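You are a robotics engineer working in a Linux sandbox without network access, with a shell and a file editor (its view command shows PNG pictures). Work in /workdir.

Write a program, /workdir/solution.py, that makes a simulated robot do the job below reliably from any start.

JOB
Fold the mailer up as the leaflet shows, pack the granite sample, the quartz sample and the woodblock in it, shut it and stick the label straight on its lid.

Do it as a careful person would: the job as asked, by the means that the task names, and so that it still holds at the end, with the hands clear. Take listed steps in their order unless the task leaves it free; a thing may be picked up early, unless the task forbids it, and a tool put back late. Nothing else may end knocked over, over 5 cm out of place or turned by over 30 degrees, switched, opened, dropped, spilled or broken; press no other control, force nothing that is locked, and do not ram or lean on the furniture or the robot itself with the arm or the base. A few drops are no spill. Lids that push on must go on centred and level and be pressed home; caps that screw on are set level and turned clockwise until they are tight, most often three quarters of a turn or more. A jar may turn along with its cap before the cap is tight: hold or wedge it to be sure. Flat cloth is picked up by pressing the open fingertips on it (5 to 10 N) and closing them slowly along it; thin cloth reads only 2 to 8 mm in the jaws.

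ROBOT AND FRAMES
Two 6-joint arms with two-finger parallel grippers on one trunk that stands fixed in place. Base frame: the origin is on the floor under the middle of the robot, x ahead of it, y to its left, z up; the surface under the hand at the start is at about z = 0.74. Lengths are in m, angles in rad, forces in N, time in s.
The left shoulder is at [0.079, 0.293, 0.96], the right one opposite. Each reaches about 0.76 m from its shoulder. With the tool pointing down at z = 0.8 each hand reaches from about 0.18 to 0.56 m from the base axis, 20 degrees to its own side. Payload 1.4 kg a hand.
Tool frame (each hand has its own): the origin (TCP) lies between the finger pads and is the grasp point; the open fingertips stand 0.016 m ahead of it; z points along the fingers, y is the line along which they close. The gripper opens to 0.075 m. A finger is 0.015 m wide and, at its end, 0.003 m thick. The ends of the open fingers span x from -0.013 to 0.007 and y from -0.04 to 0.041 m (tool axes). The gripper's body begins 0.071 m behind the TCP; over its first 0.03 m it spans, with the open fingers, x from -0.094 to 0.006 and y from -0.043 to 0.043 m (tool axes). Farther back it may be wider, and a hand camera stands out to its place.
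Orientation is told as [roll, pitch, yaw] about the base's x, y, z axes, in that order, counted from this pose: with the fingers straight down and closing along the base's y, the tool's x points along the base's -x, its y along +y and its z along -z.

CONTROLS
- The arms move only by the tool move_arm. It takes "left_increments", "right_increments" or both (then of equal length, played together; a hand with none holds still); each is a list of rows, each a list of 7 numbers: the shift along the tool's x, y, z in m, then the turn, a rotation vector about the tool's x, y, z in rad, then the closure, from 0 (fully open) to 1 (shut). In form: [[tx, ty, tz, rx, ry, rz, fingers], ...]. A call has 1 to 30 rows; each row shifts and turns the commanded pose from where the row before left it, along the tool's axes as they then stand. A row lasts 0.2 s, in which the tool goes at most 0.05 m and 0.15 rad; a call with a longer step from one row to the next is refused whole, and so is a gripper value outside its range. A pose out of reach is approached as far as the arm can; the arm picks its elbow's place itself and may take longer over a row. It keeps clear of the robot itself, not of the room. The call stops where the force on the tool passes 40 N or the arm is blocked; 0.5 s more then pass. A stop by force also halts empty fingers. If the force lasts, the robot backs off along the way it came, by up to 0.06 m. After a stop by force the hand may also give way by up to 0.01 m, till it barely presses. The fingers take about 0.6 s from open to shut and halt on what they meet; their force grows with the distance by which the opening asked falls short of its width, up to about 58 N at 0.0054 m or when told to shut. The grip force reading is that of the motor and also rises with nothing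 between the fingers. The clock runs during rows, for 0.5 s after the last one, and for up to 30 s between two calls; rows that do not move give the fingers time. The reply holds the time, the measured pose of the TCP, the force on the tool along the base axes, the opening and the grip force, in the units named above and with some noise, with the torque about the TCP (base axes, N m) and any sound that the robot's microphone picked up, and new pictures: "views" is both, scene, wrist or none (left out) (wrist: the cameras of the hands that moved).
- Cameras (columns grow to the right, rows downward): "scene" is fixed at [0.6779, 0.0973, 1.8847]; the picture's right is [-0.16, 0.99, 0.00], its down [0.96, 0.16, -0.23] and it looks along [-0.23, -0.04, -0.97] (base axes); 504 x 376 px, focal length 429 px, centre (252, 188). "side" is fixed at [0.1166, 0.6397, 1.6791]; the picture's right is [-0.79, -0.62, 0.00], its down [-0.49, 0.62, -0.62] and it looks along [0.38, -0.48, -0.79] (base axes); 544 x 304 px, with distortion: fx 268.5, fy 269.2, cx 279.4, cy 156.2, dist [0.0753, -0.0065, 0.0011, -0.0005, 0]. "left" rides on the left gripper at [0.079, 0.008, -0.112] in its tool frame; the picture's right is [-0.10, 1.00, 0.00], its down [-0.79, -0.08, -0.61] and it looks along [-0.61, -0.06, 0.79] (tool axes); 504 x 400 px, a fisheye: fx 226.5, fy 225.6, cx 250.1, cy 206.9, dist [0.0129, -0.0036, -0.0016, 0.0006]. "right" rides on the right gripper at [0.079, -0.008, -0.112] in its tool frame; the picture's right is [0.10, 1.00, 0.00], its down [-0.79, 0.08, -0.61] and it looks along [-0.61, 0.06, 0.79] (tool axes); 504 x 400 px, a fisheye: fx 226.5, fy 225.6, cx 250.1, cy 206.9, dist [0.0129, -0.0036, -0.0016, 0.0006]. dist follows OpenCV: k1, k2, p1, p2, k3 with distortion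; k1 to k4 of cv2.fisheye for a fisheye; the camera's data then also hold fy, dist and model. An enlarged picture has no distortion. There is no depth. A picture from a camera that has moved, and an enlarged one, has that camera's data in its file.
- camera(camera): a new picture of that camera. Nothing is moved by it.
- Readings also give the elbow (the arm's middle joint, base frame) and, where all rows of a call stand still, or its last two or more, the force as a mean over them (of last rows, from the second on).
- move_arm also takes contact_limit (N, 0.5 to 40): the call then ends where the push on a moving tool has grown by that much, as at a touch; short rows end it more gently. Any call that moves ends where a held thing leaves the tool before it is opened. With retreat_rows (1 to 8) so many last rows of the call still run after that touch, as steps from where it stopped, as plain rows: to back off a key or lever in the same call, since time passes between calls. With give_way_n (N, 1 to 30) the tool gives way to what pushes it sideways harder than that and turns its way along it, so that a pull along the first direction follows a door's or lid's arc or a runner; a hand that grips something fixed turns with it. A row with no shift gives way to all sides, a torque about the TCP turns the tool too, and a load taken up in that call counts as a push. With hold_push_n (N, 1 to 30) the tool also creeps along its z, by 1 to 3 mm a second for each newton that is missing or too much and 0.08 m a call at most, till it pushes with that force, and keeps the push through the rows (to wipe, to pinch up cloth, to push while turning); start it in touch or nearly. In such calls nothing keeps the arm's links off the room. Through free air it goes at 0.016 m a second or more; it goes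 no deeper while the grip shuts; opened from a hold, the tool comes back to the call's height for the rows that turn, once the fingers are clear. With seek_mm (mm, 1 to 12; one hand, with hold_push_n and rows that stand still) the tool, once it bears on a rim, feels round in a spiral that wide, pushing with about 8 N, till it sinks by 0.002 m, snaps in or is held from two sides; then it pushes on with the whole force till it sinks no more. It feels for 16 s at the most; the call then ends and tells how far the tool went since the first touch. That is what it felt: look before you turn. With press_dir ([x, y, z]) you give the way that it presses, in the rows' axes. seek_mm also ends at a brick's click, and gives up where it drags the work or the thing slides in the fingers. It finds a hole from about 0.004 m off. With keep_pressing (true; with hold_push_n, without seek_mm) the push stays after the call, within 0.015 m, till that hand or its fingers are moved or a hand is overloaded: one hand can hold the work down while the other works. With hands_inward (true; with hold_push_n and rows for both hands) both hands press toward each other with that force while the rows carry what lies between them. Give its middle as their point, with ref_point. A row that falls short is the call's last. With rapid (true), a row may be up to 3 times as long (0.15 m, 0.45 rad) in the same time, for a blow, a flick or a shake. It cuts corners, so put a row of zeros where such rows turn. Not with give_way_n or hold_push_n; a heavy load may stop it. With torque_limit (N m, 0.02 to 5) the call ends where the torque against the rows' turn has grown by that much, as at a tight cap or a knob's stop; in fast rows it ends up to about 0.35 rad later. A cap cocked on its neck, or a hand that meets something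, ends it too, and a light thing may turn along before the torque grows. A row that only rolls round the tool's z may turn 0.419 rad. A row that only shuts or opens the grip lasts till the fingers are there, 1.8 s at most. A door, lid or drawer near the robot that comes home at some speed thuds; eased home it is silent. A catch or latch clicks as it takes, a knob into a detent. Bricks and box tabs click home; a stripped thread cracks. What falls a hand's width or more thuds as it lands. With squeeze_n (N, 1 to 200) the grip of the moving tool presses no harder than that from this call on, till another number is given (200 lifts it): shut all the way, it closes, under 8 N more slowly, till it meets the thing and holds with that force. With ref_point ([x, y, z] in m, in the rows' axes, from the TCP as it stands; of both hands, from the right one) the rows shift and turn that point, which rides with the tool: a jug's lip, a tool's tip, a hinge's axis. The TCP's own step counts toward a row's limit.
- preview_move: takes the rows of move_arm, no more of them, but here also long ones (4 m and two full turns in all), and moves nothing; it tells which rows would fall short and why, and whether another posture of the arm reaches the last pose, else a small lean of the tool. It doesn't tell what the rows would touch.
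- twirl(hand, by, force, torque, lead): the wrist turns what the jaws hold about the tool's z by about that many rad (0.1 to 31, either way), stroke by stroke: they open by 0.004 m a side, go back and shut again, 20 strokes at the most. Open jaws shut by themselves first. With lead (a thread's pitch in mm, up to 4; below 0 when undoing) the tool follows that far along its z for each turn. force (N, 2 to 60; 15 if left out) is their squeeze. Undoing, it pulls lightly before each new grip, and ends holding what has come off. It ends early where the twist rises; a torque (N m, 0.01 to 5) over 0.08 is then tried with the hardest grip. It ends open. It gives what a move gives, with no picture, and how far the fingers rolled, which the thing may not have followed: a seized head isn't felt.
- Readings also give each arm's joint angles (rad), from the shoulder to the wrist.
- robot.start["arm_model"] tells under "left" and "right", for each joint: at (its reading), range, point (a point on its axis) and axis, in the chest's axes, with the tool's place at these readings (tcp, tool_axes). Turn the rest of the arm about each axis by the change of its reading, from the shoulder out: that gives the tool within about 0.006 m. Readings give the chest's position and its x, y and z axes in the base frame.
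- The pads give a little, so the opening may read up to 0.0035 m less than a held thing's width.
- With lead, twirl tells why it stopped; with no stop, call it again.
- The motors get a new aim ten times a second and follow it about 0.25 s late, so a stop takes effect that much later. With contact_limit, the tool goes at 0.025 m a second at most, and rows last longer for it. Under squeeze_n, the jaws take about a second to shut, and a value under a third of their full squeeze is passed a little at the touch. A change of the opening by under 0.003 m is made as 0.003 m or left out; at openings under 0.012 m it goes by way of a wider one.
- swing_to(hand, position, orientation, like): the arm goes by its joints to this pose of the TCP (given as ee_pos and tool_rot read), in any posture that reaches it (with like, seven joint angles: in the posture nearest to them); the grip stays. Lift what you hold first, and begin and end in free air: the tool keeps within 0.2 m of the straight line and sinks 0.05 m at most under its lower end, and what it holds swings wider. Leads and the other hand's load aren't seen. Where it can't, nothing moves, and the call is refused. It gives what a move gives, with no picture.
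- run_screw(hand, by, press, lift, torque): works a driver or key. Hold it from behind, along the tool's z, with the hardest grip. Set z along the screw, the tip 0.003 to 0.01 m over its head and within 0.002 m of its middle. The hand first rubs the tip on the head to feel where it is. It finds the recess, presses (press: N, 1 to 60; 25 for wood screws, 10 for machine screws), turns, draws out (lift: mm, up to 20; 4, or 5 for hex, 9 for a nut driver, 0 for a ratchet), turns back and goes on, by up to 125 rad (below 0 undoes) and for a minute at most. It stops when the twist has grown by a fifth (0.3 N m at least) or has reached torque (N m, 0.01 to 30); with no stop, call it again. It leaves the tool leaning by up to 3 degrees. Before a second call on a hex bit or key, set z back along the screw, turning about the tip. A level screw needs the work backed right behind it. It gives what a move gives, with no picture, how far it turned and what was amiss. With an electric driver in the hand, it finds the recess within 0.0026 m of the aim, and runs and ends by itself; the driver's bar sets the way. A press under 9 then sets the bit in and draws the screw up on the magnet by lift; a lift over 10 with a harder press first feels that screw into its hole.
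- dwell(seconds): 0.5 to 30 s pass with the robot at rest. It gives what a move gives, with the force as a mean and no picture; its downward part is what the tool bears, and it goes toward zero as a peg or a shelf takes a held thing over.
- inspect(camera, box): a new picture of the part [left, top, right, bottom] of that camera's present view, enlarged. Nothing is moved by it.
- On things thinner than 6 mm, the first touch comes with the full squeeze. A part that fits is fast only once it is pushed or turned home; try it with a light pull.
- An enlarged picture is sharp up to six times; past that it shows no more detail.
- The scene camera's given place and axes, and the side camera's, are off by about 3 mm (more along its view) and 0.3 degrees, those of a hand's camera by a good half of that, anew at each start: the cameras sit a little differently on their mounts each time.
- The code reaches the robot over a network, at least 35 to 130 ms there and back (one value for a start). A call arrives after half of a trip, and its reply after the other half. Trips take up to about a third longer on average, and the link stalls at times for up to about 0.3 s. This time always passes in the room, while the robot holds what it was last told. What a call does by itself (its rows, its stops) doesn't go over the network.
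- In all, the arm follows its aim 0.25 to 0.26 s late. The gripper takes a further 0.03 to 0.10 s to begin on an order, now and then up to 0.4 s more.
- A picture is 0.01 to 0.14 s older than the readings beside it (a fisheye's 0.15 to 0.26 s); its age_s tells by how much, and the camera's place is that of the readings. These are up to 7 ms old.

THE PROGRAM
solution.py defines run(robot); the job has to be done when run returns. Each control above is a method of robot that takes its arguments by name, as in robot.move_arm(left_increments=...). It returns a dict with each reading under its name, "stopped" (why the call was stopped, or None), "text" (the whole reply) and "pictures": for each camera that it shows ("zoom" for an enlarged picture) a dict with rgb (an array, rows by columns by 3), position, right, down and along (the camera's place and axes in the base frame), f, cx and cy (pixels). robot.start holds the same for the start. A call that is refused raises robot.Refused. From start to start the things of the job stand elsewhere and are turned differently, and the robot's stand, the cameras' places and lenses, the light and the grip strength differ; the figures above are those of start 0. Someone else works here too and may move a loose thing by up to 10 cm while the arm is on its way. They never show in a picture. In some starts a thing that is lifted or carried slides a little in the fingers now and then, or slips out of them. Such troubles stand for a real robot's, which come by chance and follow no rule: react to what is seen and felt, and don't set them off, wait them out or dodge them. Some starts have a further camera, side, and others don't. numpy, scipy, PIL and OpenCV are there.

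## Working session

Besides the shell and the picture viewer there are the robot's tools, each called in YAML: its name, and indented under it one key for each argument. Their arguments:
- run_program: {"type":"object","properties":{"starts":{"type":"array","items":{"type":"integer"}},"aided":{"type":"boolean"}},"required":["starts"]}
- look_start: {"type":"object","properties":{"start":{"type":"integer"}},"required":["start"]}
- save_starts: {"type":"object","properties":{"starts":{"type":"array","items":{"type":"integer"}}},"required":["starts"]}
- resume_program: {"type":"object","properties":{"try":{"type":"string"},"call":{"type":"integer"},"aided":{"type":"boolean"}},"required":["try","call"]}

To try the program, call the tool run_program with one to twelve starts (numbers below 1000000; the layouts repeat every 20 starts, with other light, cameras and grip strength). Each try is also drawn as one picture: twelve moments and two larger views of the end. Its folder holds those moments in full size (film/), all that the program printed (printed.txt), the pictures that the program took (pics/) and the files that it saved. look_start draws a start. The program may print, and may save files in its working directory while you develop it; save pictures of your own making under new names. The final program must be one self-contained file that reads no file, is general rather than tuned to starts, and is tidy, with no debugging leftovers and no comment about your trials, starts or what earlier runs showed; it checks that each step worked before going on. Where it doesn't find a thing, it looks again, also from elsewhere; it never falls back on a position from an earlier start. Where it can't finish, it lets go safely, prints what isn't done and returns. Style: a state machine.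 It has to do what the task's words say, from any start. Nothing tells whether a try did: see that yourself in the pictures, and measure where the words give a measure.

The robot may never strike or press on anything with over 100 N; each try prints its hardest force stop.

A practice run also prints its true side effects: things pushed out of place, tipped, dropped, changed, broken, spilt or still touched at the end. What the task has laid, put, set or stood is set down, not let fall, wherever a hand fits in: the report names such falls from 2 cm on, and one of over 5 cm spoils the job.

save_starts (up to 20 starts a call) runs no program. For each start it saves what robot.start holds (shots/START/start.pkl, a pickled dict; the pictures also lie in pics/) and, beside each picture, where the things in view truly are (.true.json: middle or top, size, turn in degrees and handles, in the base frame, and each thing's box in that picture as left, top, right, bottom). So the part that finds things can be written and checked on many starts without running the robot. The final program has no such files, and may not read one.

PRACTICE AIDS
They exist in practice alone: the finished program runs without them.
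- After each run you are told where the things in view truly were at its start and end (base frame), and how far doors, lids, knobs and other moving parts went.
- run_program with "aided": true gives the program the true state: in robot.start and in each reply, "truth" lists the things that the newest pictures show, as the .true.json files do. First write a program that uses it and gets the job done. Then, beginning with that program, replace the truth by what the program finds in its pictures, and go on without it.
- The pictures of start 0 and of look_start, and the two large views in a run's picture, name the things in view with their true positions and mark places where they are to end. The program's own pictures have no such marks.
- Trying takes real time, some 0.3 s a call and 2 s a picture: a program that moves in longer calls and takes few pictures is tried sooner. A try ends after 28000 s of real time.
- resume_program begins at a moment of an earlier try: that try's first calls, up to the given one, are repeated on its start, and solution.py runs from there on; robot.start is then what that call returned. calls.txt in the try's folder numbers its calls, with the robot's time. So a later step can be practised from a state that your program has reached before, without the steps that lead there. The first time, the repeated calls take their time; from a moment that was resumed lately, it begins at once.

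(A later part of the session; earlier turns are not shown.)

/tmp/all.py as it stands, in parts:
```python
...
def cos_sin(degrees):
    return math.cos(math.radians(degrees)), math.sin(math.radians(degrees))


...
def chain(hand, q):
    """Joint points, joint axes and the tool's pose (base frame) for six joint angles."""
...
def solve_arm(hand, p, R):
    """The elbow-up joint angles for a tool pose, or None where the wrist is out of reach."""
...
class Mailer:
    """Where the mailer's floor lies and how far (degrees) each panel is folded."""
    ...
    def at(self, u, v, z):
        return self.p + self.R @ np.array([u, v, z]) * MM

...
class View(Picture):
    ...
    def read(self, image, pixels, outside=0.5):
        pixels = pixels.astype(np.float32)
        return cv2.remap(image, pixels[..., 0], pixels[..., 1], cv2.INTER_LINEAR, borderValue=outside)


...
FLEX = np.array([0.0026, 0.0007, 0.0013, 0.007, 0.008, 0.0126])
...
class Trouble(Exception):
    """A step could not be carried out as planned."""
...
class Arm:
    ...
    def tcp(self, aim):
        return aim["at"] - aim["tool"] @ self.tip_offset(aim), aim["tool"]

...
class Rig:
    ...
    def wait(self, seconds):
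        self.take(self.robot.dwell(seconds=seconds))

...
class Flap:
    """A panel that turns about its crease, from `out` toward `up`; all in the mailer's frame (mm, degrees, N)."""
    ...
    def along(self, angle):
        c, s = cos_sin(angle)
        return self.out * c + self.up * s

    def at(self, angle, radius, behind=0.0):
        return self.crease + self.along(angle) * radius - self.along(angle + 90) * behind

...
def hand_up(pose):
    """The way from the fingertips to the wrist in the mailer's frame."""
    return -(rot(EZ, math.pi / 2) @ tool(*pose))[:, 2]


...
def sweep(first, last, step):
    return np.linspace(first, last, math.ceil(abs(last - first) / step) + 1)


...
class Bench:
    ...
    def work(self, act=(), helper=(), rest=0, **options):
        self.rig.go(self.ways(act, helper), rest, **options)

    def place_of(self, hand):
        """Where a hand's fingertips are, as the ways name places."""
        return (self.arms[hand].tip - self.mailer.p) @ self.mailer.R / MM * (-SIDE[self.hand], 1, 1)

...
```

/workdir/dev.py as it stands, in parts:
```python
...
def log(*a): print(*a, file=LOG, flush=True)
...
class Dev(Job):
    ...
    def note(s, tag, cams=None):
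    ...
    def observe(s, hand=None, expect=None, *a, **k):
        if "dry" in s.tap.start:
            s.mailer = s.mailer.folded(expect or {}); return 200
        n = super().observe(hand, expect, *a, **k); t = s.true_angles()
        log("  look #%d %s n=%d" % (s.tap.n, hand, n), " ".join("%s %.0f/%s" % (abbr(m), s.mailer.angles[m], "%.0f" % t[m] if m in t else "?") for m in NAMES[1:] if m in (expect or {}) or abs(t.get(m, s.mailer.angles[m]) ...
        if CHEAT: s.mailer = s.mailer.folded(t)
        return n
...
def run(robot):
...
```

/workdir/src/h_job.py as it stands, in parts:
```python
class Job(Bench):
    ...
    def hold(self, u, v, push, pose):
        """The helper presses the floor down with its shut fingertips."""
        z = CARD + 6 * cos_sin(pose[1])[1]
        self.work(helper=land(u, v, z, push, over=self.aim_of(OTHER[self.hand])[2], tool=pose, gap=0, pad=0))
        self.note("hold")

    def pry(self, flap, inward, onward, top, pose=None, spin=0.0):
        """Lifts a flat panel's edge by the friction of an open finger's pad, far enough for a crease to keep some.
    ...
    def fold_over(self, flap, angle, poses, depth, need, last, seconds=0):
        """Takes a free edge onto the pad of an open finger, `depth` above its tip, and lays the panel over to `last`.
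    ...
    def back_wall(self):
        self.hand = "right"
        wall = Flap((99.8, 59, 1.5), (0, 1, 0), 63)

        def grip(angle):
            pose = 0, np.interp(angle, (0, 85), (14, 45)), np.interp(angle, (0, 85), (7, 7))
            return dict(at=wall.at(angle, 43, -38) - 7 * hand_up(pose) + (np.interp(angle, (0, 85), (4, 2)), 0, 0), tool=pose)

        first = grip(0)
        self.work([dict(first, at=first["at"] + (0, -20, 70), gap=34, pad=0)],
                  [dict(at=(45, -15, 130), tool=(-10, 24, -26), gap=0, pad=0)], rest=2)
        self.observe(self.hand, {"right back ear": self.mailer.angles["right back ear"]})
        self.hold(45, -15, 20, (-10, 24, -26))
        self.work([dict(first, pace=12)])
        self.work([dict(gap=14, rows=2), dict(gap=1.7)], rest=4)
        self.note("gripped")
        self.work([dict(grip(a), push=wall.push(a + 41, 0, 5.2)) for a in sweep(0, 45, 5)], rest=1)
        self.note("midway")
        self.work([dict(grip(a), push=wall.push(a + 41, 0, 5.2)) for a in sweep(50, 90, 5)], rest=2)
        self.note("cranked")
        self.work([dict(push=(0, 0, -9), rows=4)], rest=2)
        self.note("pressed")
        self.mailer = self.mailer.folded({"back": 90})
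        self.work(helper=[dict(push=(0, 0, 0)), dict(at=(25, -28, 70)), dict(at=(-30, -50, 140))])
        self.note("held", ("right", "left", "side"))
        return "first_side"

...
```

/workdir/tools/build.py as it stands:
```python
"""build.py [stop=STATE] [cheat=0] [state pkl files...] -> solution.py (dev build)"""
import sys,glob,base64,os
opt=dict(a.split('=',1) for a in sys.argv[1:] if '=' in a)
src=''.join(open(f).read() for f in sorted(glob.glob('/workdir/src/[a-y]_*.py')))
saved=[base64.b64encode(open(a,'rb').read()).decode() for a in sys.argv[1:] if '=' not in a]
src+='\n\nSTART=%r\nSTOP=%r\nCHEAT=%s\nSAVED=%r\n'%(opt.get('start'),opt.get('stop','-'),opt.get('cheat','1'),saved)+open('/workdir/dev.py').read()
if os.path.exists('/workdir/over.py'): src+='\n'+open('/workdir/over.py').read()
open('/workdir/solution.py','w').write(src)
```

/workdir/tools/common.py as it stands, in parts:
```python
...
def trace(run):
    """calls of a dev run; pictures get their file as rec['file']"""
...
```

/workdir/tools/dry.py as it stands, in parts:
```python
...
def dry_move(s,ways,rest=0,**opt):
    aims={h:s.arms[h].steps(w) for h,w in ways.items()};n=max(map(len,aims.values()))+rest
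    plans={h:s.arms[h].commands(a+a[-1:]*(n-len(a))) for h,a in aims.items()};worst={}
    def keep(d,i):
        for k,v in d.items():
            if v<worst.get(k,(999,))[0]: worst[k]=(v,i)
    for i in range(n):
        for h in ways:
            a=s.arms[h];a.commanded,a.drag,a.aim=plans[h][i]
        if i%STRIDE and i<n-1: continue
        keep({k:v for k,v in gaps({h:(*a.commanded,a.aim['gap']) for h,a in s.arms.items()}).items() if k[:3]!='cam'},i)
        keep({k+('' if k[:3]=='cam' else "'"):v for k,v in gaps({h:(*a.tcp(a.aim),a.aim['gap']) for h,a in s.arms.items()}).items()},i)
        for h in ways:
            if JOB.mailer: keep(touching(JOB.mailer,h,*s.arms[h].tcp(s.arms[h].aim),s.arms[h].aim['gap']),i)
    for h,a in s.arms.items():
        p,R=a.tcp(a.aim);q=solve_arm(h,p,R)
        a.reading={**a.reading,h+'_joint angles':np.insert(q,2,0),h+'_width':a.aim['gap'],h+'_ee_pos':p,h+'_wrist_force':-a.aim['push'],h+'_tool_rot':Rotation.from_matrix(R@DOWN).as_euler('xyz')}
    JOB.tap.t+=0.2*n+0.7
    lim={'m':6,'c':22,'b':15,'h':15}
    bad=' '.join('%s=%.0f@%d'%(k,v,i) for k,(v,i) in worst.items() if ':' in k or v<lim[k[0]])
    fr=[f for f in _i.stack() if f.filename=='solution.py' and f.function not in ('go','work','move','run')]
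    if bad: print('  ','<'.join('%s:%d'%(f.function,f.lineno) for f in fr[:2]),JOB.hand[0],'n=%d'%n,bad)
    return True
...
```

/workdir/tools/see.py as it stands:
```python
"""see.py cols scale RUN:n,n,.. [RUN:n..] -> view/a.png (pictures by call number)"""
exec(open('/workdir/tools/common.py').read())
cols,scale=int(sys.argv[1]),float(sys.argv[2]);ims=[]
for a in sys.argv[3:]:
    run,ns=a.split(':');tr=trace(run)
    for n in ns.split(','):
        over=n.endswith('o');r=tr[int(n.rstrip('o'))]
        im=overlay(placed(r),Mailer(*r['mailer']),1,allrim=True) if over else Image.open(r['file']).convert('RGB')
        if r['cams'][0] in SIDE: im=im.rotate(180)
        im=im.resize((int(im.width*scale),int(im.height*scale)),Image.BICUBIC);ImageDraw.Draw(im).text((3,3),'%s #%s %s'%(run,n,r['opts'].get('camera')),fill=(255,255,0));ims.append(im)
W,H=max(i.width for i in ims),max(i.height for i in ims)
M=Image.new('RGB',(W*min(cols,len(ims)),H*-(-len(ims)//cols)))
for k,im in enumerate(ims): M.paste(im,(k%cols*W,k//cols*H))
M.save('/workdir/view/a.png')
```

```bash
cd /workdir; cat > tools/lg.sh <<'E'
#!/bin/bash
# lg.sh [run dir]: log of the newest run
d=${1:-$(ls -d /workdir/runs/* | tail -1)}; [ -d "$d" ] || d=$(ls -d /workdir/runs/$1* | tail -1); echo $d; cut -c1-300 $d/log.txt | sed 's/pose err//; s/tilt 0$//'
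E
chmod +x tools/lg.sh; tools/lg.sh
```

```text
/workdir/runs/026_start2
== back_wall #198 t337
  look #200 right n=252 rbe 85/85  [0.4 2.2 0.5] -0.4 
hold l [ 45 -15   4] d[ 0 -2  2] F[  0   0 -22] w0.0/44
gripped #204 t347 r [103 104  33] d[1 0 1] F[-1  0 -1] w2.1/58 l [ 45 -15   4] d[ 0 -3  1] F[  1   1 -22] w0.0/44 | fron=75 lfe=85 rfe=83 rbe=83 ro=42 rt=14 ri=1 |  [-0.6  1.2  0.5] -0.4 
midway #206 t350 r [102  66  53] d[10 13 -5] F[-1 -9  5] w2.1/57 l [ 45 -15   4] d[  1 -11   1] F[  0   2 -24] w0.0/44 | fron=75 back=18 lfe=85 rfe=83 rbe=83 ro=40 rt=14 ri=1 |  [-1.6  8.2  0.5] 2.6 
cranked #208 t353 r [101  26  40] d[14 30 17] F[-2 -9 -3] w2.1/57 l [ 45 -15   4] d[  1 -16   1] F[  1   1 -24] w0.0/43 | fron=75 back=37 lfe=85 rfe=83 rbe=83 ro=40 rt=14 ri=1 |  [-3.6 12.2  0.5] 4.6 
pressed #210 t355 r [101  26  40] d[13 29 18] F[-1 -7 -7] w2.1/57 l [ 45 -15   4] d[  1 -16   1] F[  1   2 -25] w0.0/44 | fron=75 back=37 lfe=85 rfe=83 rbe=82 ro=40 rt=14 ri=1 |  [-3.6 12.2  0.5] 4.6 
held #212 t358 r [101  26  40] d[10 25 18] F[ -2  -4 -11] w2.1/57 | fron=75 back=37 lfe=85 rfe=83 rbe=83 ro=40 rt=14 ri=1 |  [-1.7 20.2  0.5] 3.6 
== first_side #215 t359
  look #217 left n=134 back 90/36 lo 42/?  [-2.3 -1.4  0.2] 0.6 
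stood #219 t365 l [ 95 -12 116] d[-4  2  1] F[ 0 -1  0] w69.7/0 r [-99  53  40] d[-8 25 17] F[ 1 -4 -8] w2.1/57 | lfe=88 lo=85 lt=21 li=4 rfe=83 rbe=83 ro=40 rt=14 |  [-2.4 -0.4  0.2] -0.4 
half #221 t369 l [ 53 -12  67] d[-10   0   3] F[ 0  0 -3] w61.4/0 r [-99  53  40] d[-6 25 18] F[ 0 -4 -9] w2.1/57 | lfe=109 lbe=100 lo=95 lt=52 li=37 rbe=84 ro=40 rt=14 |  [-3.6  2.6  0.2] -1.4 
rolled #223 t373 l [ 87 -12  22] d[-5 13 29] F[ -3   8 -25] w23.0/54 r [-99  53  40] d[-9 25 17] F[ 1 -6 -8] w2.1/57 | lfe=90 lbe=90 lo=90 lt=28 li=114 rbe=83 ro=40 rt=14 |  [-3.6  2.6  0.2] -0.4 
pinched #225 t375 l [100 -12  18] d[-7 11 30] F[ -3  12 -29] w21.7/48 r [-99  53  40] d[-10  25  18] F[ 1 -6 -9] w2.1/57 | lfe=89 lbe=90 lo=90 lt=28 li=114 rbe=83 ro=40 rt=14 |  [-3.6  2.6  0.2] 0.6 
released #228 t380 l [100 -12  18] d[-5 12 29] F[ -4  10 -34] w16.7/51 | fron=77 back=11 lfe=90 lbe=89 lo=90 lt=36 li=118 rfe=83 rt=14 |  [-3.6  2.6  0.2] 0.6 
== second_side #230 t381
  look #232 right n=130 fron 75/78 back 36/11 lfe 85/90 lbe 85/89 lt 90/42 li 90/118 ro 44/40  [ 3.2  1.9 -0.1] -1.0 
stood #234 t387 r [ 95 -12 116] d[-2  0  3] F[0 0 0] w69.7/0 l [-106  -14   18] d[ 2 12 26] F[  2  10 -30] w8.2/56 | fron=80 lfe=90 lbe=90 lo=90 lt=54 li=124 rfe=88 ro=84 rt=20 ri=4 |  [ 3.3  0.9 -1.1] -1.0 
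half #236 t390 r [ 53 -12  67] d[-10  -1   3] F[-2  1 -2] w61.4/0 l [-106  -14   18] d[ 2 13 25] F[  1   9 -29] w8.0/55 | fron=81 lfe=90 lbe=90 lo=90 lt=55 li=124 rfe=92 ro=89 rt=72 ri=20 |  [ 3.3  0.9 -0.1] -1.0 
rolled #238 t394 r [ 87 -12  22] d[-8 24 47] F[ -5   5 -19] w19.2/8 l [-106  -14   18] d[ 2 13 26] F[  1   8 -29] w8.0/55 | lfe=90 lbe=90 lo=90 lt=56 li=123 rfe=104 rbe=92 ro=92 rt=73 ri=28 |  [ 3.3  0.9 -0.1] -1.0 
pinched #240 t397 r [100 -12  18] d[-5 23 48] F[ -5   6 -23] w8.2/33 l [-106  -14   18] d[ 2 14 25] F[  2   8 -29] w8.0/55 | lfe=90 lbe=90 lo=90 lt=57 li=122 rfe=95 rbe=91 ro=91 rt=70 ri=78 |  [ 3.3  0.9 -0.1] -1.0 
let go #242 t399 r [100 -50 120] d[2 1 5] F[0 0 0] w40.5/0 | fron=81 lfe=86 lo=53 lt=32 li=73 rfe=83 rbe=85 ro=52 rt=40 ri=40 |  [  1.1  36.8 -13.1] 4.0 tilt 12
```

```bash
cd /workdir; python tools/see.py 3 1.0 026_start2:221,223,225,236,238,240
```

```text
(no output)
```

View /workdir/view/a.png

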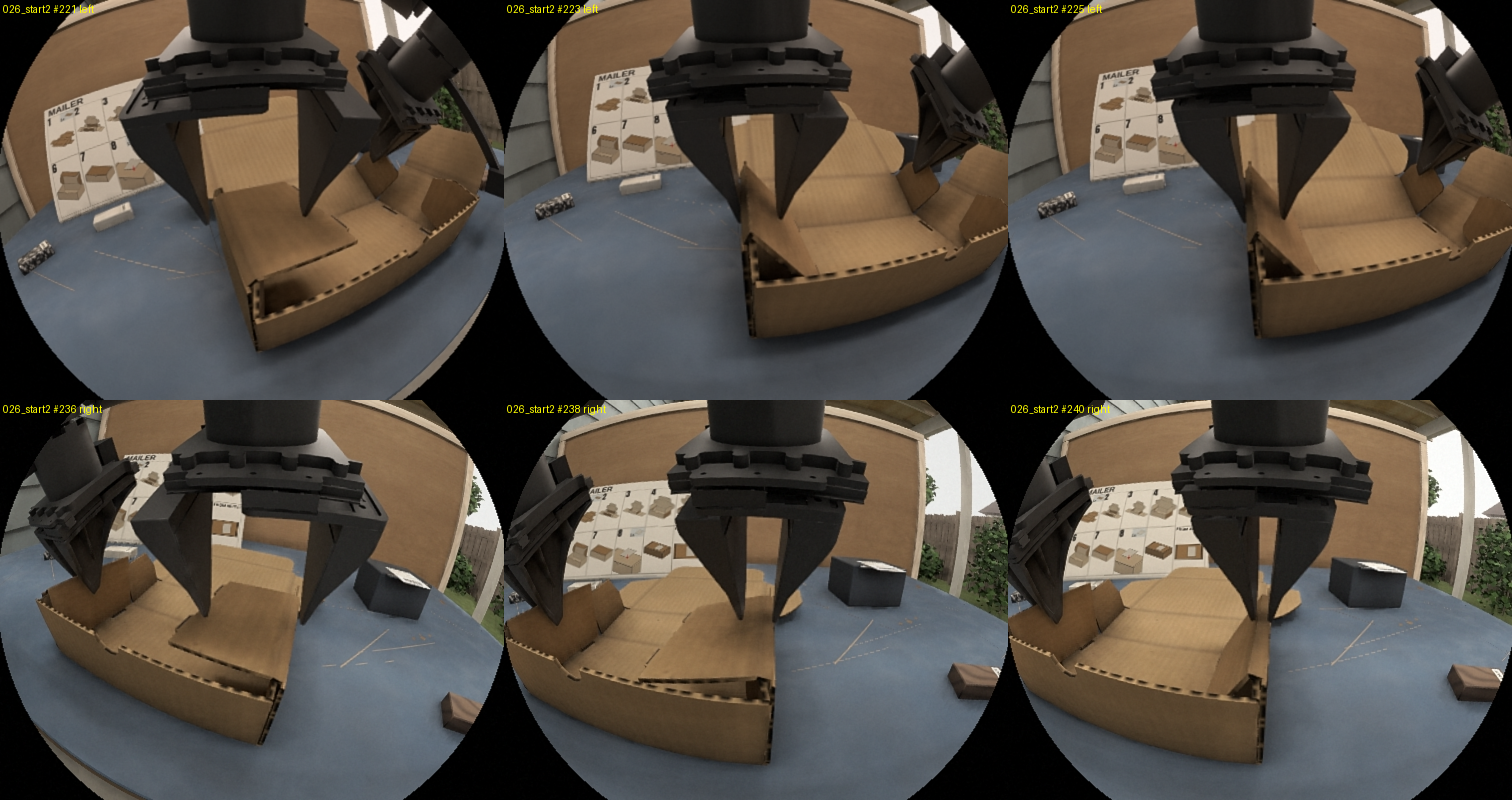

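```bash
cd /workdir
python - <<'E'
s=open('src/h_job.py').read()
a=s.index("        def grip(angle):");b=s.index("        self.work([dict(push=(0, 0, -9), rows=4)], rest=2)")
s=s[:a]+'''        def grip(angle, force=0.0):
            pose = 0, np.interp(angle, (0, 85), (14, 45)), 7
            return dict(at=wall.at(angle, 38, -48) - 5 * hand_up(pose) + (np.interp(angle, (0, 85), (4, 2)), 0, 0), tool=pose,
                        push=wall.push(angle + 51, 0, force))

        first = grip(0)
        self.work([dict(first, at=first["at"] + (0, -20, 70), gap=34, pad=0)],
                  [dict(at=(45, -15, 130), tool=(-10, 24, -26), gap=0, pad=0)], rest=2)
        self.observe(self.hand, {"right back ear": self.mailer.angles["right back ear"]})
        self.hold(45, -15, 20, (-10, 24, -26))
        self.work([dict(first, pace=12)])
        self.work([dict(gap=0, rows=5)], rest=2, squeeze_n=2)
        self.note("gripped")
        for angles in (sweep(0, 45, 5), sweep(50, 90, 5)):
            way = [grip(a, 5.2) for a in angles]
            self.work(way, [dict(push=(0, -0.8 * point["push"][1], -20)) for point in way], rest=1)
            self.note("cranked")
'''+s[b:]
s=s.replace("self.work([dict(push=(0, 0, -9), rows=4)], rest=2)","self.work([dict(push=(0, 0, -9), rows=4)], [dict(push=(0, 0, -20), rows=4)], rest=2)")
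open('src/h_job.py','w').write(s)
E
cat > over.py <<'E'
def fw(self):
    self.hand = "right"
    lean = np.interp(self.mailer.at(40, -122, 0)[0], (0.175, 0.225), (8, 19))
    self.work([dict(at=(40, -105, 70), tool=(92, 2, 0), pad=1, gap=75), dict(at=(40, -110, 22), tool=(92, 2, -lean))],
              [dict(at=(-3, 30, 60), tool=(-52, 28, -26), gap=0, pad=0)], rest=2)
    self.observe(self.hand)
    self.hold(-3, 30, 19, (-52, 28, -26))
    flap=Flap((40, -59, 1.5), (0, -1, 0), 63)
    self.fold_over(flap, 0, [(92, 2, -lean), (90, 35, -18)], min(16, 75 * cos_sin(lean)[1] - 3.5), 3.6, 148, 0)
    self.note("rest0")
    for secs,f in ((10,6),(30,6),(60,8)):
        self.work([dict(at=flap.at(60,52,1.5))]+[dict(at=flap.at(a,52,1.5),push=flap.push(a,0,np.interp(a,(85,110,148),(0,4,f)))) for a in sweep(70,148,9)],rest=2)
        self.note("over")
        for _ in range(secs//10): self.rig.wait(10)
        self.note("over end")
        self.work([dict(at=flap.at(a,52,1.5),push=(0,0,0)) for a in sweep(148,60,12)],rest=3)
        self.note("rest %d"%secs)
    return None
Dev.front_wall=fw
E
python tools/build.py stop=first_side runs/025_start2/state_198_back_wall.pkl runs/021_start2/state_097_front_wall.pkl;  python tools/dry.py back_wall 0.395,0.11 fron:75 lfe:85 rfe:85 lbe:85 rbe:85 lo:42 ro:42 lt:14 rt:14 stop=first_side
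```

```text
-- 0.395,0.11
   back_wall:1045 r n=7 r:rbe=-2@4
   back_wall:1049 r n=11 hh'=15@6 r:rbe=-3@4
   back_wall:1049 r n=10 r:rfe=-1@8
   back_wall:1051 r n=6 r:rfe=-1@0
   back_wall:1054 r n=11 l:lid=-3@0 l:tuck=3@0
back_wall 23 s
```

resume_program:
  try: "025_start2"
  call: 198
  aided: true

```text
start 2: the program ran to its end; ended at 360 s after 17 calls; force stops 0; side effects: sample box right back ear is still touched; picture: runs/027_start2/film.png
truly, at the start (base frame, m): mailer middle [0.415, 0.061, 0.741], turned -70.0 degrees; granite sample middle [0.54, 0.474, 0.749], turned 45.0 degrees; mailer inside top [0.418, 0.063, 0.743], turned -70.0 degrees; quartz sample middle [0.612, 0.324, 0.749], turned 15.0 degrees; woodblock middle [0.342, -0.261, 0.749], turned -23.0 degrees; label middle [0.596, -0.253, 0.815], turned -88.0 degrees; mailer right front ear middle [0.373, -0.088, 0.741], turned to -0.0 degrees (shut 90.0, open 0.0); mailer front wall middle [0.33, 0.031, 0.741], turned to 0.0 degrees (shut 90.0, open 0.0); mailer right outer wall middle [0.46, -0.066, 0.741], turned to -0.0 degrees (shut 90.0, open 0.0); mailer right wall top middle [0.472, -0.099, 0.741], turned to 0.0 degrees (shut 90.0, open 0.0); mailer right inner wall middle [0.484, -0.131, 0.741], turned to 0.0 degrees (shut 90.0, open 0.0); mailer right back ear middle [0.541, -0.027, 0.741], turned to 0.0 degrees (shut 90.0, open 0.0); mailer left front ear middle [0.288, 0.15, 0.741], turned to -0.0 degrees (shut 90.0, open 0.0); mailer back wall middle [0.5, 0.092, 0.741], turned to -0.0 degrees (shut 90.0, open 0.0); mailer left inner wall middle [0.345, 0.253, 0.741], turned to 0.0 degrees (shut 90.0, open 0.0); mailer left outer wall middle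 [0.369, 0.188, 0.741], turned to -0.0 degrees (shut 90.0, open 0.0)
truly, at the end (base frame, m): mailer middle [0.398, 0.059, 0.744], turned -90.0 degrees; granite sample middle [0.54, 0.474, 0.749], turned 45.0 degrees; mailer inside top [0.402, 0.059, 0.745], turned -90.0 degrees; quartz sample middle [0.612, 0.324, 0.749], turned 15.0 degrees; woodblock middle [0.342, -0.261, 0.749], turned -23.0 degrees; label middle [0.596, -0.253, 0.815], turned -88.0 degrees; mailer right back ear middle [0.448, -0.043, 0.78], turned to 87.5 degrees (shut 90.0, open 0.0); mailer right outer wall middle [0.397, -0.068, 0.762], turned to 42.2 degrees (shut 90.0, open 0.0); mailer right wall top middle [0.397, -0.094, 0.786], turned to 13.9 degrees (shut 90.0, open 0.0); mailer right front ear middle [0.356, -0.045, 0.777], turned to 82.8 degrees (shut 90.0, open 0.0); mailer right inner wall middle [0.397, -0.113, 0.814], turned to 1.3 degrees (shut 90.0, open 0.0); mailer right lid wing middle [0.514, -0.059, 0.848], turned to 0.1 degrees (shut 90.0, open 0.0); mailer back wall middle [0.472, 0.058, 0.771], turned to 61.5 degrees (shut 90.0, open 0.0); mailer front wall middle [0.331, 0.059, 0.774], turned to 75.0 degrees (shut 90.0, open 0.0); mailer left front ear middle [0.357, 0.161, 0.782], turned to 85.4 degrees (shut 90.0, open 0.0); mailer lid middle [0.514, 0.056, 0.849], turned to -0.0 degrees (shut 90.0, open 0.0)
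truly, parts that move: mailer right front ear turns from 90 (shut) to 0 (open) degrees: -0 at the start, -0 to 82.8 on the way, 82.8 at the end; mailer front wall turns from 90 (shut) to 0 (open) degrees: 0 at the start, 0 to 75 on the way, 75 at the end; mailer right outer wall turns from 90 (shut) to 0 (open) degrees: -0 at the start, -0 to 42.5 on the way, 42.2 at the end; mailer right wall top turns from 90 (shut) to 0 (open) degrees: 0 at the start, 0 to 13.9 on the way, 13.9 at the end; mailer right inner wall turns from 90 (shut) to 0 (open) degrees: 0 at the start, 0 to 1.3 on the way, 1.3 at the end; mailer right back ear turns from 90 (shut) to 0 (open) degrees: 0 at the start, 0 to 87.5 on the way, 87.5 at the end; mailer left front ear turns from 90 (shut) to 0 (open) degrees: -0 at the start, -0 to 85.4 on the way, 85.4 at the end; mailer back wall turns from 90 (shut) to 0 (open) degrees: -0 at the start, -0 to 61.5 on the way, 61.5 at the end
```

resume_program:
  try: "021_start2"
  call: 97
  aided: true

```text
start 2: the program ran to its end; ended at 267 s after 35 calls; force stops 0; side effects: sample box is still touched; sample box front is still touched; picture: runs/028_start2/film.png
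truly, at the start (base frame, m): mailer middle [0.415, 0.061, 0.741], turned -70.0 degrees; granite sample middle [0.54, 0.474, 0.749], turned 45.0 degrees; mailer inside top [0.418, 0.063, 0.743], turned -70.0 degrees; quartz sample middle [0.612, 0.324, 0.749], turned 15.0 degrees; woodblock middle [0.342, -0.261, 0.749], turned -23.0 degrees; label middle [0.596, -0.253, 0.815], turned -88.0 degrees; mailer right front ear middle [0.373, -0.088, 0.741], turned to -0.0 degrees (shut 90.0, open 0.0); mailer front wall middle [0.33, 0.031, 0.741], turned to 0.0 degrees (shut 90.0, open 0.0); mailer right outer wall middle [0.46, -0.066, 0.741], turned to -0.0 degrees (shut 90.0, open 0.0); mailer right wall top middle [0.472, -0.099, 0.741], turned to 0.0 degrees (shut 90.0, open 0.0); mailer right inner wall middle [0.484, -0.131, 0.741], turned to 0.0 degrees (shut 90.0, open 0.0); mailer right back ear middle [0.541, -0.027, 0.741], turned to 0.0 degrees (shut 90.0, open 0.0); mailer left front ear middle [0.288, 0.15, 0.741], turned to -0.0 degrees (shut 90.0, open 0.0); mailer back wall middle [0.5, 0.092, 0.741], turned to -0.0 degrees (shut 90.0, open 0.0); mailer left inner wall middle [0.345, 0.253, 0.741], turned to 0.0 degrees (shut 90.0, open 0.0); mailer left outer wall middle [0.369, 0.188, 0.741], turned to -0.0 degrees (shut 90.0, open 0.0)
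truly, at the end (base frame, m): mailer middle [0.356, 0.059, 0.741], turned -87.0 degrees; granite sample middle [0.54, 0.474, 0.749], turned 45.0 degrees; mailer inside top [0.36, 0.06, 0.743], turned -87.0 degrees; quartz sample middle [0.612, 0.324, 0.749], turned 15.0 degrees; woodblock middle [0.342, -0.261, 0.749], turned -23.0 degrees; label middle [0.596, -0.253, 0.815], turned -88.0 degrees; mailer front wall middle [0.29, 0.056, 0.772], turned to 76.5 degrees (shut 90.0, open 0.0); mailer back wall middle [0.447, 0.064, 0.742], turned to 0.0 degrees (shut 90.0, open 0.0); mailer right front ear middle [0.292, -0.07, 0.77], turned to -8.6 degrees (shut 90.0, open 0.0); mailer left outer wall middle [0.35, 0.194, 0.742], turned to 0.1 degrees (shut 90.0, open 0.0); mailer left back ear middle [0.439, 0.19, 0.742], turned to 0.1 degrees (shut 90.0, open 0.0); mailer right outer wall middle [0.363, -0.075, 0.742], turned to 0.0 degrees (shut 90.0, open 0.0); mailer left front ear middle [0.281, 0.182, 0.77], turned to -8.6 degrees (shut 90.0, open 0.0); mailer lid middle [0.536, 0.068, 0.742], turned to -0.0 degrees (shut 90.0, open 0.0); mailer right back ear middle [0.451, -0.062, 0.742], turned to 0.3 degrees (shut 90.0, open 0.0); mailer left wall top middle [0.348, 0.229, 0.742], turned to 0.2 degrees (shut 90.0, open 0.0)
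truly, parts that move: mailer right front ear turns from 90 (shut) to 0 (open) degrees: -0 at the start, -20.8 to 0.1 on the way, -8.6 at the end; mailer front wall turns from 90 (shut) to 0 (open) degrees: 0 at the start, 0 to 143.8 on the way, 76.5 at the end; mailer right outer wall turns from 90 (shut) to 0 (open) degrees: -0 at the start, -0 to 0.3 on the way, 0 at the end; mailer right wall top turns from 90 (shut) to 0 (open) degrees: 0 at the start, 0 to 0.5 on the way, 0.1 at the end; mailer right inner wall turns from 90 (shut) to 0 (open) degrees: 0 at the start, 0 to 0 on the way, -0 at the end; mailer right back ear turns from 90 (shut) to 0 (open) degrees: 0 at the start, 0 to 0.4 on the way, 0.3 at the end; mailer left front ear turns from 90 (shut) to 0 (open) degrees: -0 at the start, -20.8 to 0.1 on the way, -8.6 at the end; mailer back wall turns from 90 (shut) to 0 (open) degrees: -0 at the start, -0 to 0.1 on the way, 0 at the end
```

```bash
cd /workdir; tools/lg.sh 027; tools/lg.sh 028
```

```text
/workdir/runs/027_start2
== back_wall #198 t337
  look #200 right n=243 rbe 85/85  [0.9 2.1 0.3] -0.3 
hold l [ 45 -15   4] d[ 0 -2  2] F[  0   1 -23] w0.0/44
gripped #204 t348 r [103  98  45] d[1 0 1] F[-1  1  0] w2.5/19 l [ 45 -15   4] d[ 0 -3  2] F[  1   1 -23] w0.0/44 | fron=75 lfe=85 rfe=83 rbe=85 ro=42 rt=14 ri=1 |  [-0.1  1.1  0.3] -0.3 
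cranked #206 t351 r [102  54  58] d[ 3 10  3] F[ 0 -7  0] w2.5/18 l [ 45 -15   4] d[2 0 3] F[  1   4 -24] w0.0/44 | fron=75 back=33 lfe=85 rfe=83 rbe=85 ro=42 rt=14 ri=1 |  [-0.1  1.1  0.3] -0.3 
cranked #208 t354 r [101  15  36] d[ 2 21 21] F[-2 -5 -8] w2.7/20 l [ 45 -15   4] d[1 0 3] F[  2   2 -25] w0.0/44 | fron=75 back=61 lfe=85 rfe=83 rbe=86 ro=42 rt=14 ri=1 |  [-0.1  1.1  0.3] -0.3 
pressed #210 t356 r [101  15  36] d[ 2 20 21] F[ -2   0 -13] w2.7/20 l [ 45 -15   4] d[ 1 -4  1] F[  2   1 -24] w0.0/44 | fron=75 back=61 lfe=85 rfe=83 rbe=86 ro=42 rt=14 ri=1 |  [-0.1  1.1  0.3] -0.3 
held #212 t358 r [101  15  36] d[ 2 20 21] F[ -2   1 -14] w2.5/19 | fron=75 back=62 lfe=85 rfe=83 rbe=88 ro=42 rt=14 ri=1 |  [-0.1  1.1 -2.7] -0.3 tilt 1
/workdir/runs/028_start2
== front_wall #97 t122
  look #99 right n=230   [-2.  -0.1  0.4] 0.8 
hold l [-3 30  5] d[ 1 -1  1] F[ -1   0 -20] w0.0/40
caught #102 t134 r [ 39 -94  35] d[-2  6 -2] F[3 3 4] w38.8/2 l [-3 30  5] d[0 3 1] F[  0  -1 -22] w0.0/39 | fron=49 |  [-3.1 -5.1  1.4] -1.2 
folded #104 t137 r [ 40 -16  30] d[-3  1  8] F[-3  5 -7] w25.8/1 l [-3 30  5] d[0 3 1] F[  0   0 -20] w0.0/40 | fron=138 lfe=-7 rfe=-7 |  [-3.1 -5.1  1.4] -1.2 
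rest0 #106 t140 r [ 40 -77  95] d[-1 -1  2] F[0 0 1] w25.8/0 l [-3 30  5] d[0 3 1] F[  0   0 -21] w0.0/39 | fron=72 |  [-3.1 -5.1  1.4] -1.2 
over #108 t143 r [ 40 -16  30] d[-2  2  7] F[-2  5 -9] w25.8/1 l [-3 30  5] d[0 2 1] F[  0   0 -20] w0.0/39 | fron=140 lfe=-10 rfe=-10 |  [-3.1 -5.1  1.4] -1.2 
over end #110 t154 r [ 40 -16  30] d[-2  3  7] F[-1  4 -8] w26.0/1 l [-3 30  5] d[0 3 1] F[  0   0 -21] w0.0/39 | fron=140 lfe=-12 rfe=-12 |  [-3.1 -6.1  1.4] -1.2 
rest 10 #112 t157 r [ 40 -86  46] d[0 1 2] F[ 0 -1  0] w25.8/0 l [-3 30  5] d[1 3 1] F[  0   0 -21] w0.0/40 | fron=76 |  [-3.1 -6.1  1.4] -1.2 
over #114 t160 r [ 40 -16  30] d[-2  4  7] F[-2  5 -9] w26.0/1 l [-3 30  5] d[0 3 1] F[  0   0 -20] w0.0/39 | fron=141 lfe=-12 rfe=-12 |  [-3.1 -6.1  1.4] -1.2 
over end #118 t192 r [ 40 -16  30] d[-2  5  7] F[-1  4 -7] w26.0/1 l [-3 30  5] d[0 3 1] F[  0   0 -21] w0.0/40 | fron=141 lfe=-13 rfe=-13 |  [-2.1 -6.1  1.4] -2.2 
rest 30 #120 t195 r [ 40 -86  46] d[-1  1  1] F[ 0 -1  0] w25.8/0 l [-3 30  5] d[0 3 1] F[  0   0 -21] w0.0/40 | fron=75 |  [-2.1 -6.1  1.4] -2.2 
over #122 t198 r [ 40 -16  30] d[-3  5  7] F[ -2   5 -10] w25.8/0 l [-3 30  5] d[1 3 1] F[  0   0 -21] w0.0/39 | fron=142 lfe=-14 rfe=-14 |  [-2.1 -6.1  1.4] -2.2 
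over end #129 t262 r [ 40 -16  30] d[-3  7  5] F[-1  4 -8] w26.0/1 l [-3 30  5] d[0 3 1] F[  0  -1 -21] w0.0/39 | fron=144 lfe=-21 rfe=-21 |  [-3.1 -6.1  1.4] -2.2 
rest 60 #131 t265 r [ 40 -86  46] d[-1  3  2] F[0 0 0] w25.8/1 l [-3 30  5] d[0 3 1] F[  0   0 -21] w0.0/39 | fron=76 lfe=-9 rfe=-9 |  [-3.1 -6.1  1.4] -2.2 
```

```bash
cd /workdir; python tools/see.py 3 1.0 028_start2:131,129 027_start2:206,208,212,214
```

```text
(no output)
```

View /workdir/view/a.png

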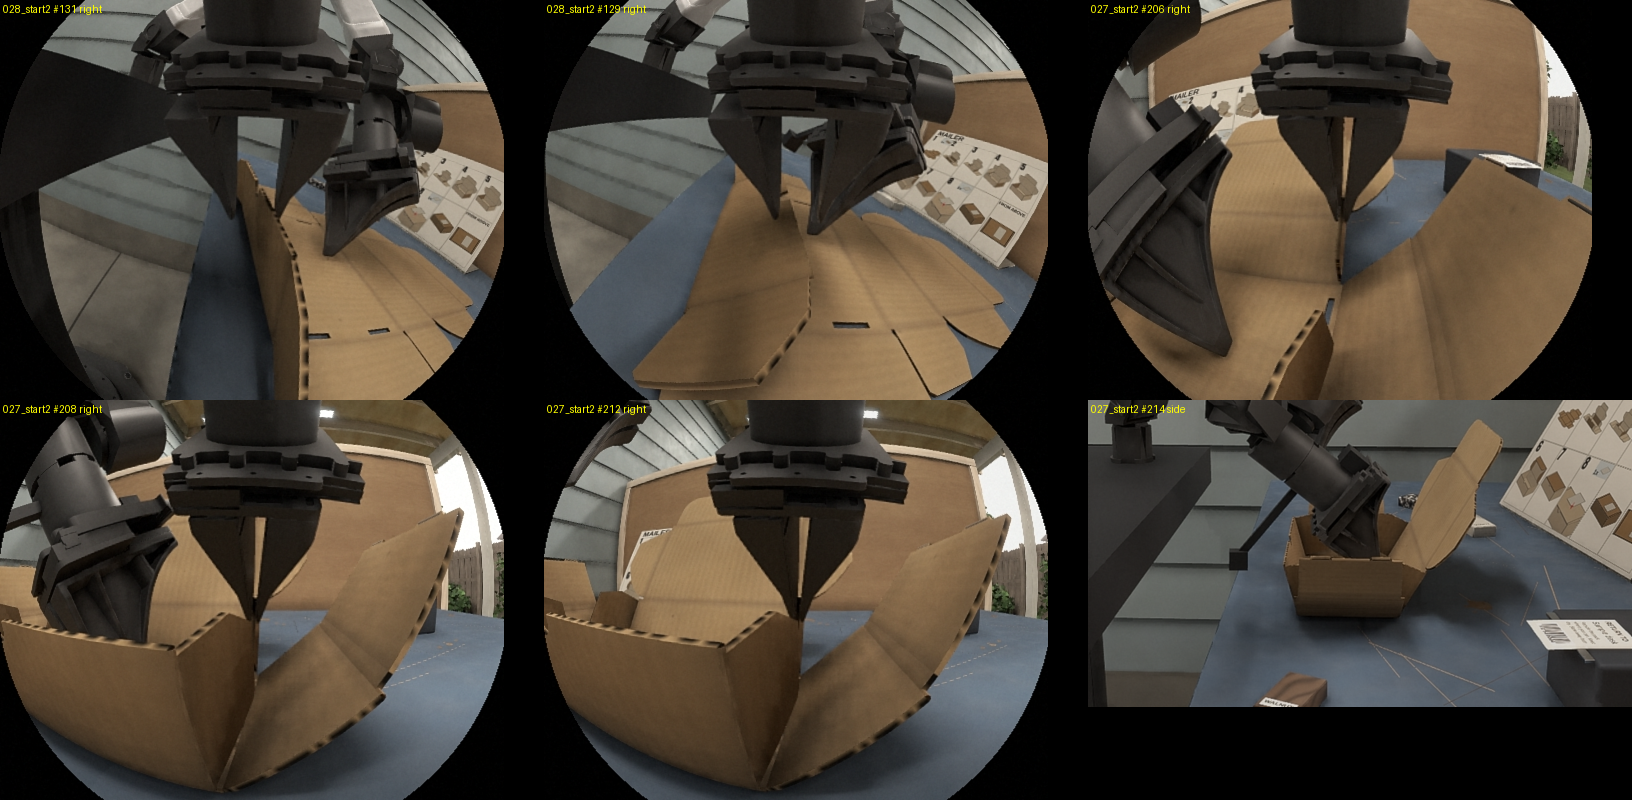

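```bash
cd /workdir; python - <<'E'
exec(open('tools/common.py').read())
def mom(run,ns,crease):
    tr=trace(run)
    for n in ns:
        r=tr[n];m=Mailer(*r['mailer']);a=r['arms']['right'];p,R=chain('right',a['q']+a['offsets'])[2:];p=p+a['shift']
        F=-np.array(r.get('right_mean force') or r['right_wrist_force']);T=-np.array(r['right_ft_torque'])
        c=m.at(0,crease,1.5);ax=m.R[:,0]*np.sign(crease);tip=p+R[:,2]*0.012
        print(run,n,'F',np.round(F@m.R,1),'T',T@m.R,'Ttip',np.round((T+np.cross(p-tip,F))@m.R,3),'M %.3f'%((np.cross(p-c,F)+T)@ax),'tip',np.round((tip-m.p)@m.R*1000),'tool',np.round(np.degrees(r['right_tool_rot'])))
mom('025_start2',(203,205,209,210),59);mom('026_start2',(203,205,207,209,211),59);mom('027_start2',(203,205,207,209,211),59)
mom('028_start2',(101,103,107,109),-59)
E
```

```text
025_start2 203 F [-0.3  0.4 -0.1] T [ 0.01 -0.01  0.14] Ttip [ 0.005 -0.013  0.14 ] M -0.014 tip [104. 103.  38.] tool [  7. -12.  -3.]
025_start2 205 F [-0.8 -5.8 -3.5] T [-0.1404  0.0893 -0.01  ] Ttip [-0.063  0.085 -0.02 ] M -0.016 tip [104. 103.  36.] tool [  8. -46.  -5.]
025_start2 209 F [-0.7 -6.8 -2.4] T [-0.1604  0.0892 -0.02  ] Ttip [-0.085  0.087 -0.034] M 0.336 tip [107.  46.  59.] tool [  8. -46.  -5.]
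025_start2 210 F [-1.7 -3.6 -6.2] T [-0.0802  0.0496  0.05  ] Ttip [0.004 0.043 0.031] M 0.289 tip [107.  46.  59.] tool [  8. -46.  -4.]
026_start2 203 F [-0.6  0.5 -0.7] T [0.0499 0.0103 0.26  ] Ttip [0.047 0.005 0.259] M 0.000 tip [104. 102.  37.] tool [  7. -12.  -4.]
026_start2 205 F [-0.5 -8.5  5. ] T [-0.2792 -0.1218  0.35  ] Ttip [-0.196 -0.135  0.336] M 0.335 tip [105. 103.  38.] tool [  7. -30.  -6.]
026_start2 207 F [-2.  -9.3 -3. ] T [-0.2697 -0.0417  0.22  ] Ttip [-0.158 -0.059  0.198] M 0.244 tip [112.  77.  51.] tool [  9. -48.  -9.]
026_start2 209 F [-0.7 -6.5 -6.7] T [-0.1195 -0.0808  0.19  ] Ttip [-0.008 -0.081  0.18 ] M 0.410 tip [116.  53.  59.] tool [  9. -48.  -9.]
026_start2 211 F [ -2.4  -3.5 -10.7] T [-0.0398 -0.0303  0.1   ] Ttip [ 0.087 -0.04   0.075] M 0.364 tip [114.  52.  60.] tool [  9. -48.  -7.]
027_start2 203 F [-0.5  0.8 -0.2] T [0.06   0.0003 0.18  ] Ttip [ 0.052 -0.006  0.18 ] M 0.007 tip [103.  97.  50.] tool [  7. -12.  -3.]
027_start2 205 F [-0.3 -7.1 -0.2] T [-0.2104  0.0791 -0.05  ] Ttip [-0.128  0.076 -0.061] M 0.204 tip [105.  97.  49.] tool [  7. -30.  -3.]
027_start2 207 F [-1.7 -4.5 -7.7] T [-0.3012  0.2787 -0.09  ] Ttip [-0.206  0.272 -0.107] M 0.048 tip [106.  63.  64.] tool [  8. -47.  -4.]
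027_start2 209 F [ -1.5  -0.2 -13.2] T [-0.2709  0.2088 -0.06  ] Ttip [-0.147  0.213 -0.075] M 0.221 tip [104.  32.  60.] tool [  7. -48.  -4.]
027_start2 211 F [ -2.3   0.9 -14.5] T [-0.2906  0.1287 -0.01  ] Ttip [-0.163  0.128 -0.03 ] M 0.179 tip [103.  32.  59.] tool [  7. -47.  -4.]
028_start2 101 F [2.8 2.7 3.5] T [0.0103 0.0199 0.    ] Ttip [-0.033  0.05   0.013] M 0.196 tip [ 40. -77.  38.] tool [-18. -12.  89.]
028_start2 103 F [-2.8  4.7 -7.4] T [ 0.0597 -0.0209  0.    ] Ttip [ 0.038 -0.031  0.001] M 0.057 tip [ 39. -72.  43.] tool [-15. -35.  87.]
028_start2 107 F [-2.4  5.2 -8.6] T [ 0.1106  0.0384 -0.01  ] Ttip [0.094 0.072 0.015] M 0.373 tip [ 43. -67. 104.] tool [-15. -34.  86.]
028_start2 109 F [-1.3  4.1 -7.7] T [ 0.1296 -0.0319 -0.02  ] Ttip [0.12  0.006 0.002] M 0.490 tip [43. -2. 44.] tool [-15. -34.  86.]
```

```bash
cd /workdir; python - <<'E'
s=open('src/h_job.py').read()
a=s.index("        def grip(angle, force=0.0):");b=s.index("        self.work([dict(push=(0, 0, -9), rows=4)], [dict(push=(0, 0, -20), rows=4)], rest=2)")
s=s[:a]+'''        def grip(angle, force=0.0):
            tilt, splay = np.interp(angle, (0, 85), (14, 45)), np.interp(angle, (0, 25, 60, 90), (7, 12, 12, 2))
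            lean = splay * cos_sin(angle)[0] / cos_sin(tilt)[0]
            pose = splay * cos_sin(angle)[1] - lean * cos_sin(tilt)[1], tilt, lean
            return dict(at=wall.at(angle, 38, -48) - 5 * hand_up(pose) + (0.75 * splay, 0, 0), tool=pose,
                        push=wall.push(angle + 51, 0, force))

        first = grip(0)
        self.work([dict(first, at=first["at"] + (0, -20, 70), gap=34, pad=0)],
                  [dict(at=(45, -15, 130), tool=(-10, 24, -26), gap=0, pad=0)], rest=2)
        self.observe(self.hand, {"right back ear": self.mailer.angles["right back ear"]})
        self.hold(45, -15, 20, (-10, 24, -26))
        self.work([dict(first, pace=12)])
        self.work([dict(gap=0, rows=5)], rest=2, squeeze_n=2)
        self.note("gripped")
        force, marks = 6.5, (0, 30, 55, 75, 92, 92, 92)
        for begin, end in zip(marks, marks[1:]):
            way = [grip(a, force) for a in sweep(begin, end, 5)]
            self.work(way, [dict(push=(0, -0.7 * point["push"][1], -20)) for point in way], rest=1)
            self.note("cranked")
            lag = (way[-1]["at"] - self.place_of(self.hand)) @ wall.along(end + 141)
            if end > 90 and lag < 5:
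                break
            force = min(force + 0.2 * lag, 12)
        else:
            raise Trouble("the back wall does not stand up")
'''+s[b:]
open('src/h_job.py','w').write(s)
s=open('over.py').read()
s=s.replace("push=(0,0,0)) for a in sweep(148,60,12)]","push=(0,0,0),gap=np.interp(a,(80,120),(60,26))) for a in sweep(148,60,12)]").replace("f)))) for a in sweep(70,148,9)]","f))),gap=np.interp(a,(80,120),(60,26))) for a in sweep(70,148,9)]").replace("((10,6),(30,6),(60,8))","((10,6),(20,6),(40,8))")
open('over.py','w').write(s)
E
python tools/build.py stop=first_side runs/025_start2/state_198_back_wall.pkl runs/021_start2/state_097_front_wall.pkl;  python tools/dry.py back_wall 0.395,0.11 0.395,-0.03 fron:75 lfe:85 rfe:85 lbe:85 rbe:85 lo:42 ro:42 lt:14 rt:14 stop=first_side
```

```text
-- 0.395,0.11
   back_wall:1047 r n=7 r:rbe=-3@4
   back_wall:1052 r n=9 r:rbe=-3@2
   back_wall:1052 r n=7 r:rbe=-0@0
   back_wall:1052 r n=6 r:rfe=-3@4
   back_wall:1052 r n=2 r:rfe=-3@0
   back_wall:1052 r n=2 r:rfe=-3@0Traceback (most recent call last):
  File "/workdir/tools/dry.py", line 80, in <module>
    t=job.tap.t;name=state;state=getattr(job,state)();print(name,'%.0f s'%(job.tap.t-t))
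                                 ~~~~~~~~~~~~~~~~~~^^
  File "solution.py", line 1059, in back_wall
Trouble: the back wall does not stand up
```

```bash
cd /workdir; sed -i 's/wall.at(angle, 38, -48)/wall.at(angle, 45, -44)/; s/wall.push(angle + 51, 0, force)/wall.push(angle + 44, 0, force)/; s/wall.along(end + 141)/wall.along(end + 134)/' src/h_job.py
python - <<'E'
s=open('/workdir/tools/dry.py').read()
s=s.replace("p,R=a.tcp(a.aim);q=solve_arm(h,p,R)\n        a.reading","p,R=a.tcp(a.aim);q=solve_arm(h,p,R);P,A,_,_=chain(h,q);q=q+FLEX*(np.cross(A,p-P)@a.aim['push']);p,R=chain(h,q)[2:]\n        a.reading")
open('/workdir/tools/dry.py','w').write(s)
E
python tools/build.py stop=first_side runs/025_start2/state_198_back_wall.pkl runs/021_start2/state_097_front_wall.pkl;  python tools/dry.py back_wall 0.395,0.11 0.395,-0.03 fron:85 lfe:85 rfe:85 lbe:85 rbe:85 lo:42 ro:42 lt:14 rt:14 stop=first_side
```

```text
-- 0.395,0.11
   back_wall:1047 r n=7 r:rbe=-3@4
   back_wall:1052 r n=9 r:rbe=-4@2
   back_wall:1052 r n=7 r:rbe=-1@0
   back_wall:1063 r n=11 hh'=13@4 l:lid=-3@0 l:tuck=3@0
back_wall 26 s
-- 0.395,-0.03
   back_wall:1047 r n=7 r:rbe=-3@4
   back_wall:1052 r n=9 r:rbe=-4@2
   back_wall:1052 r n=7 r:rbe=-1@0
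   back_wall:1063 r n=11 hh'=13@4 l:lid=-3@0
back_wall 26 s
```

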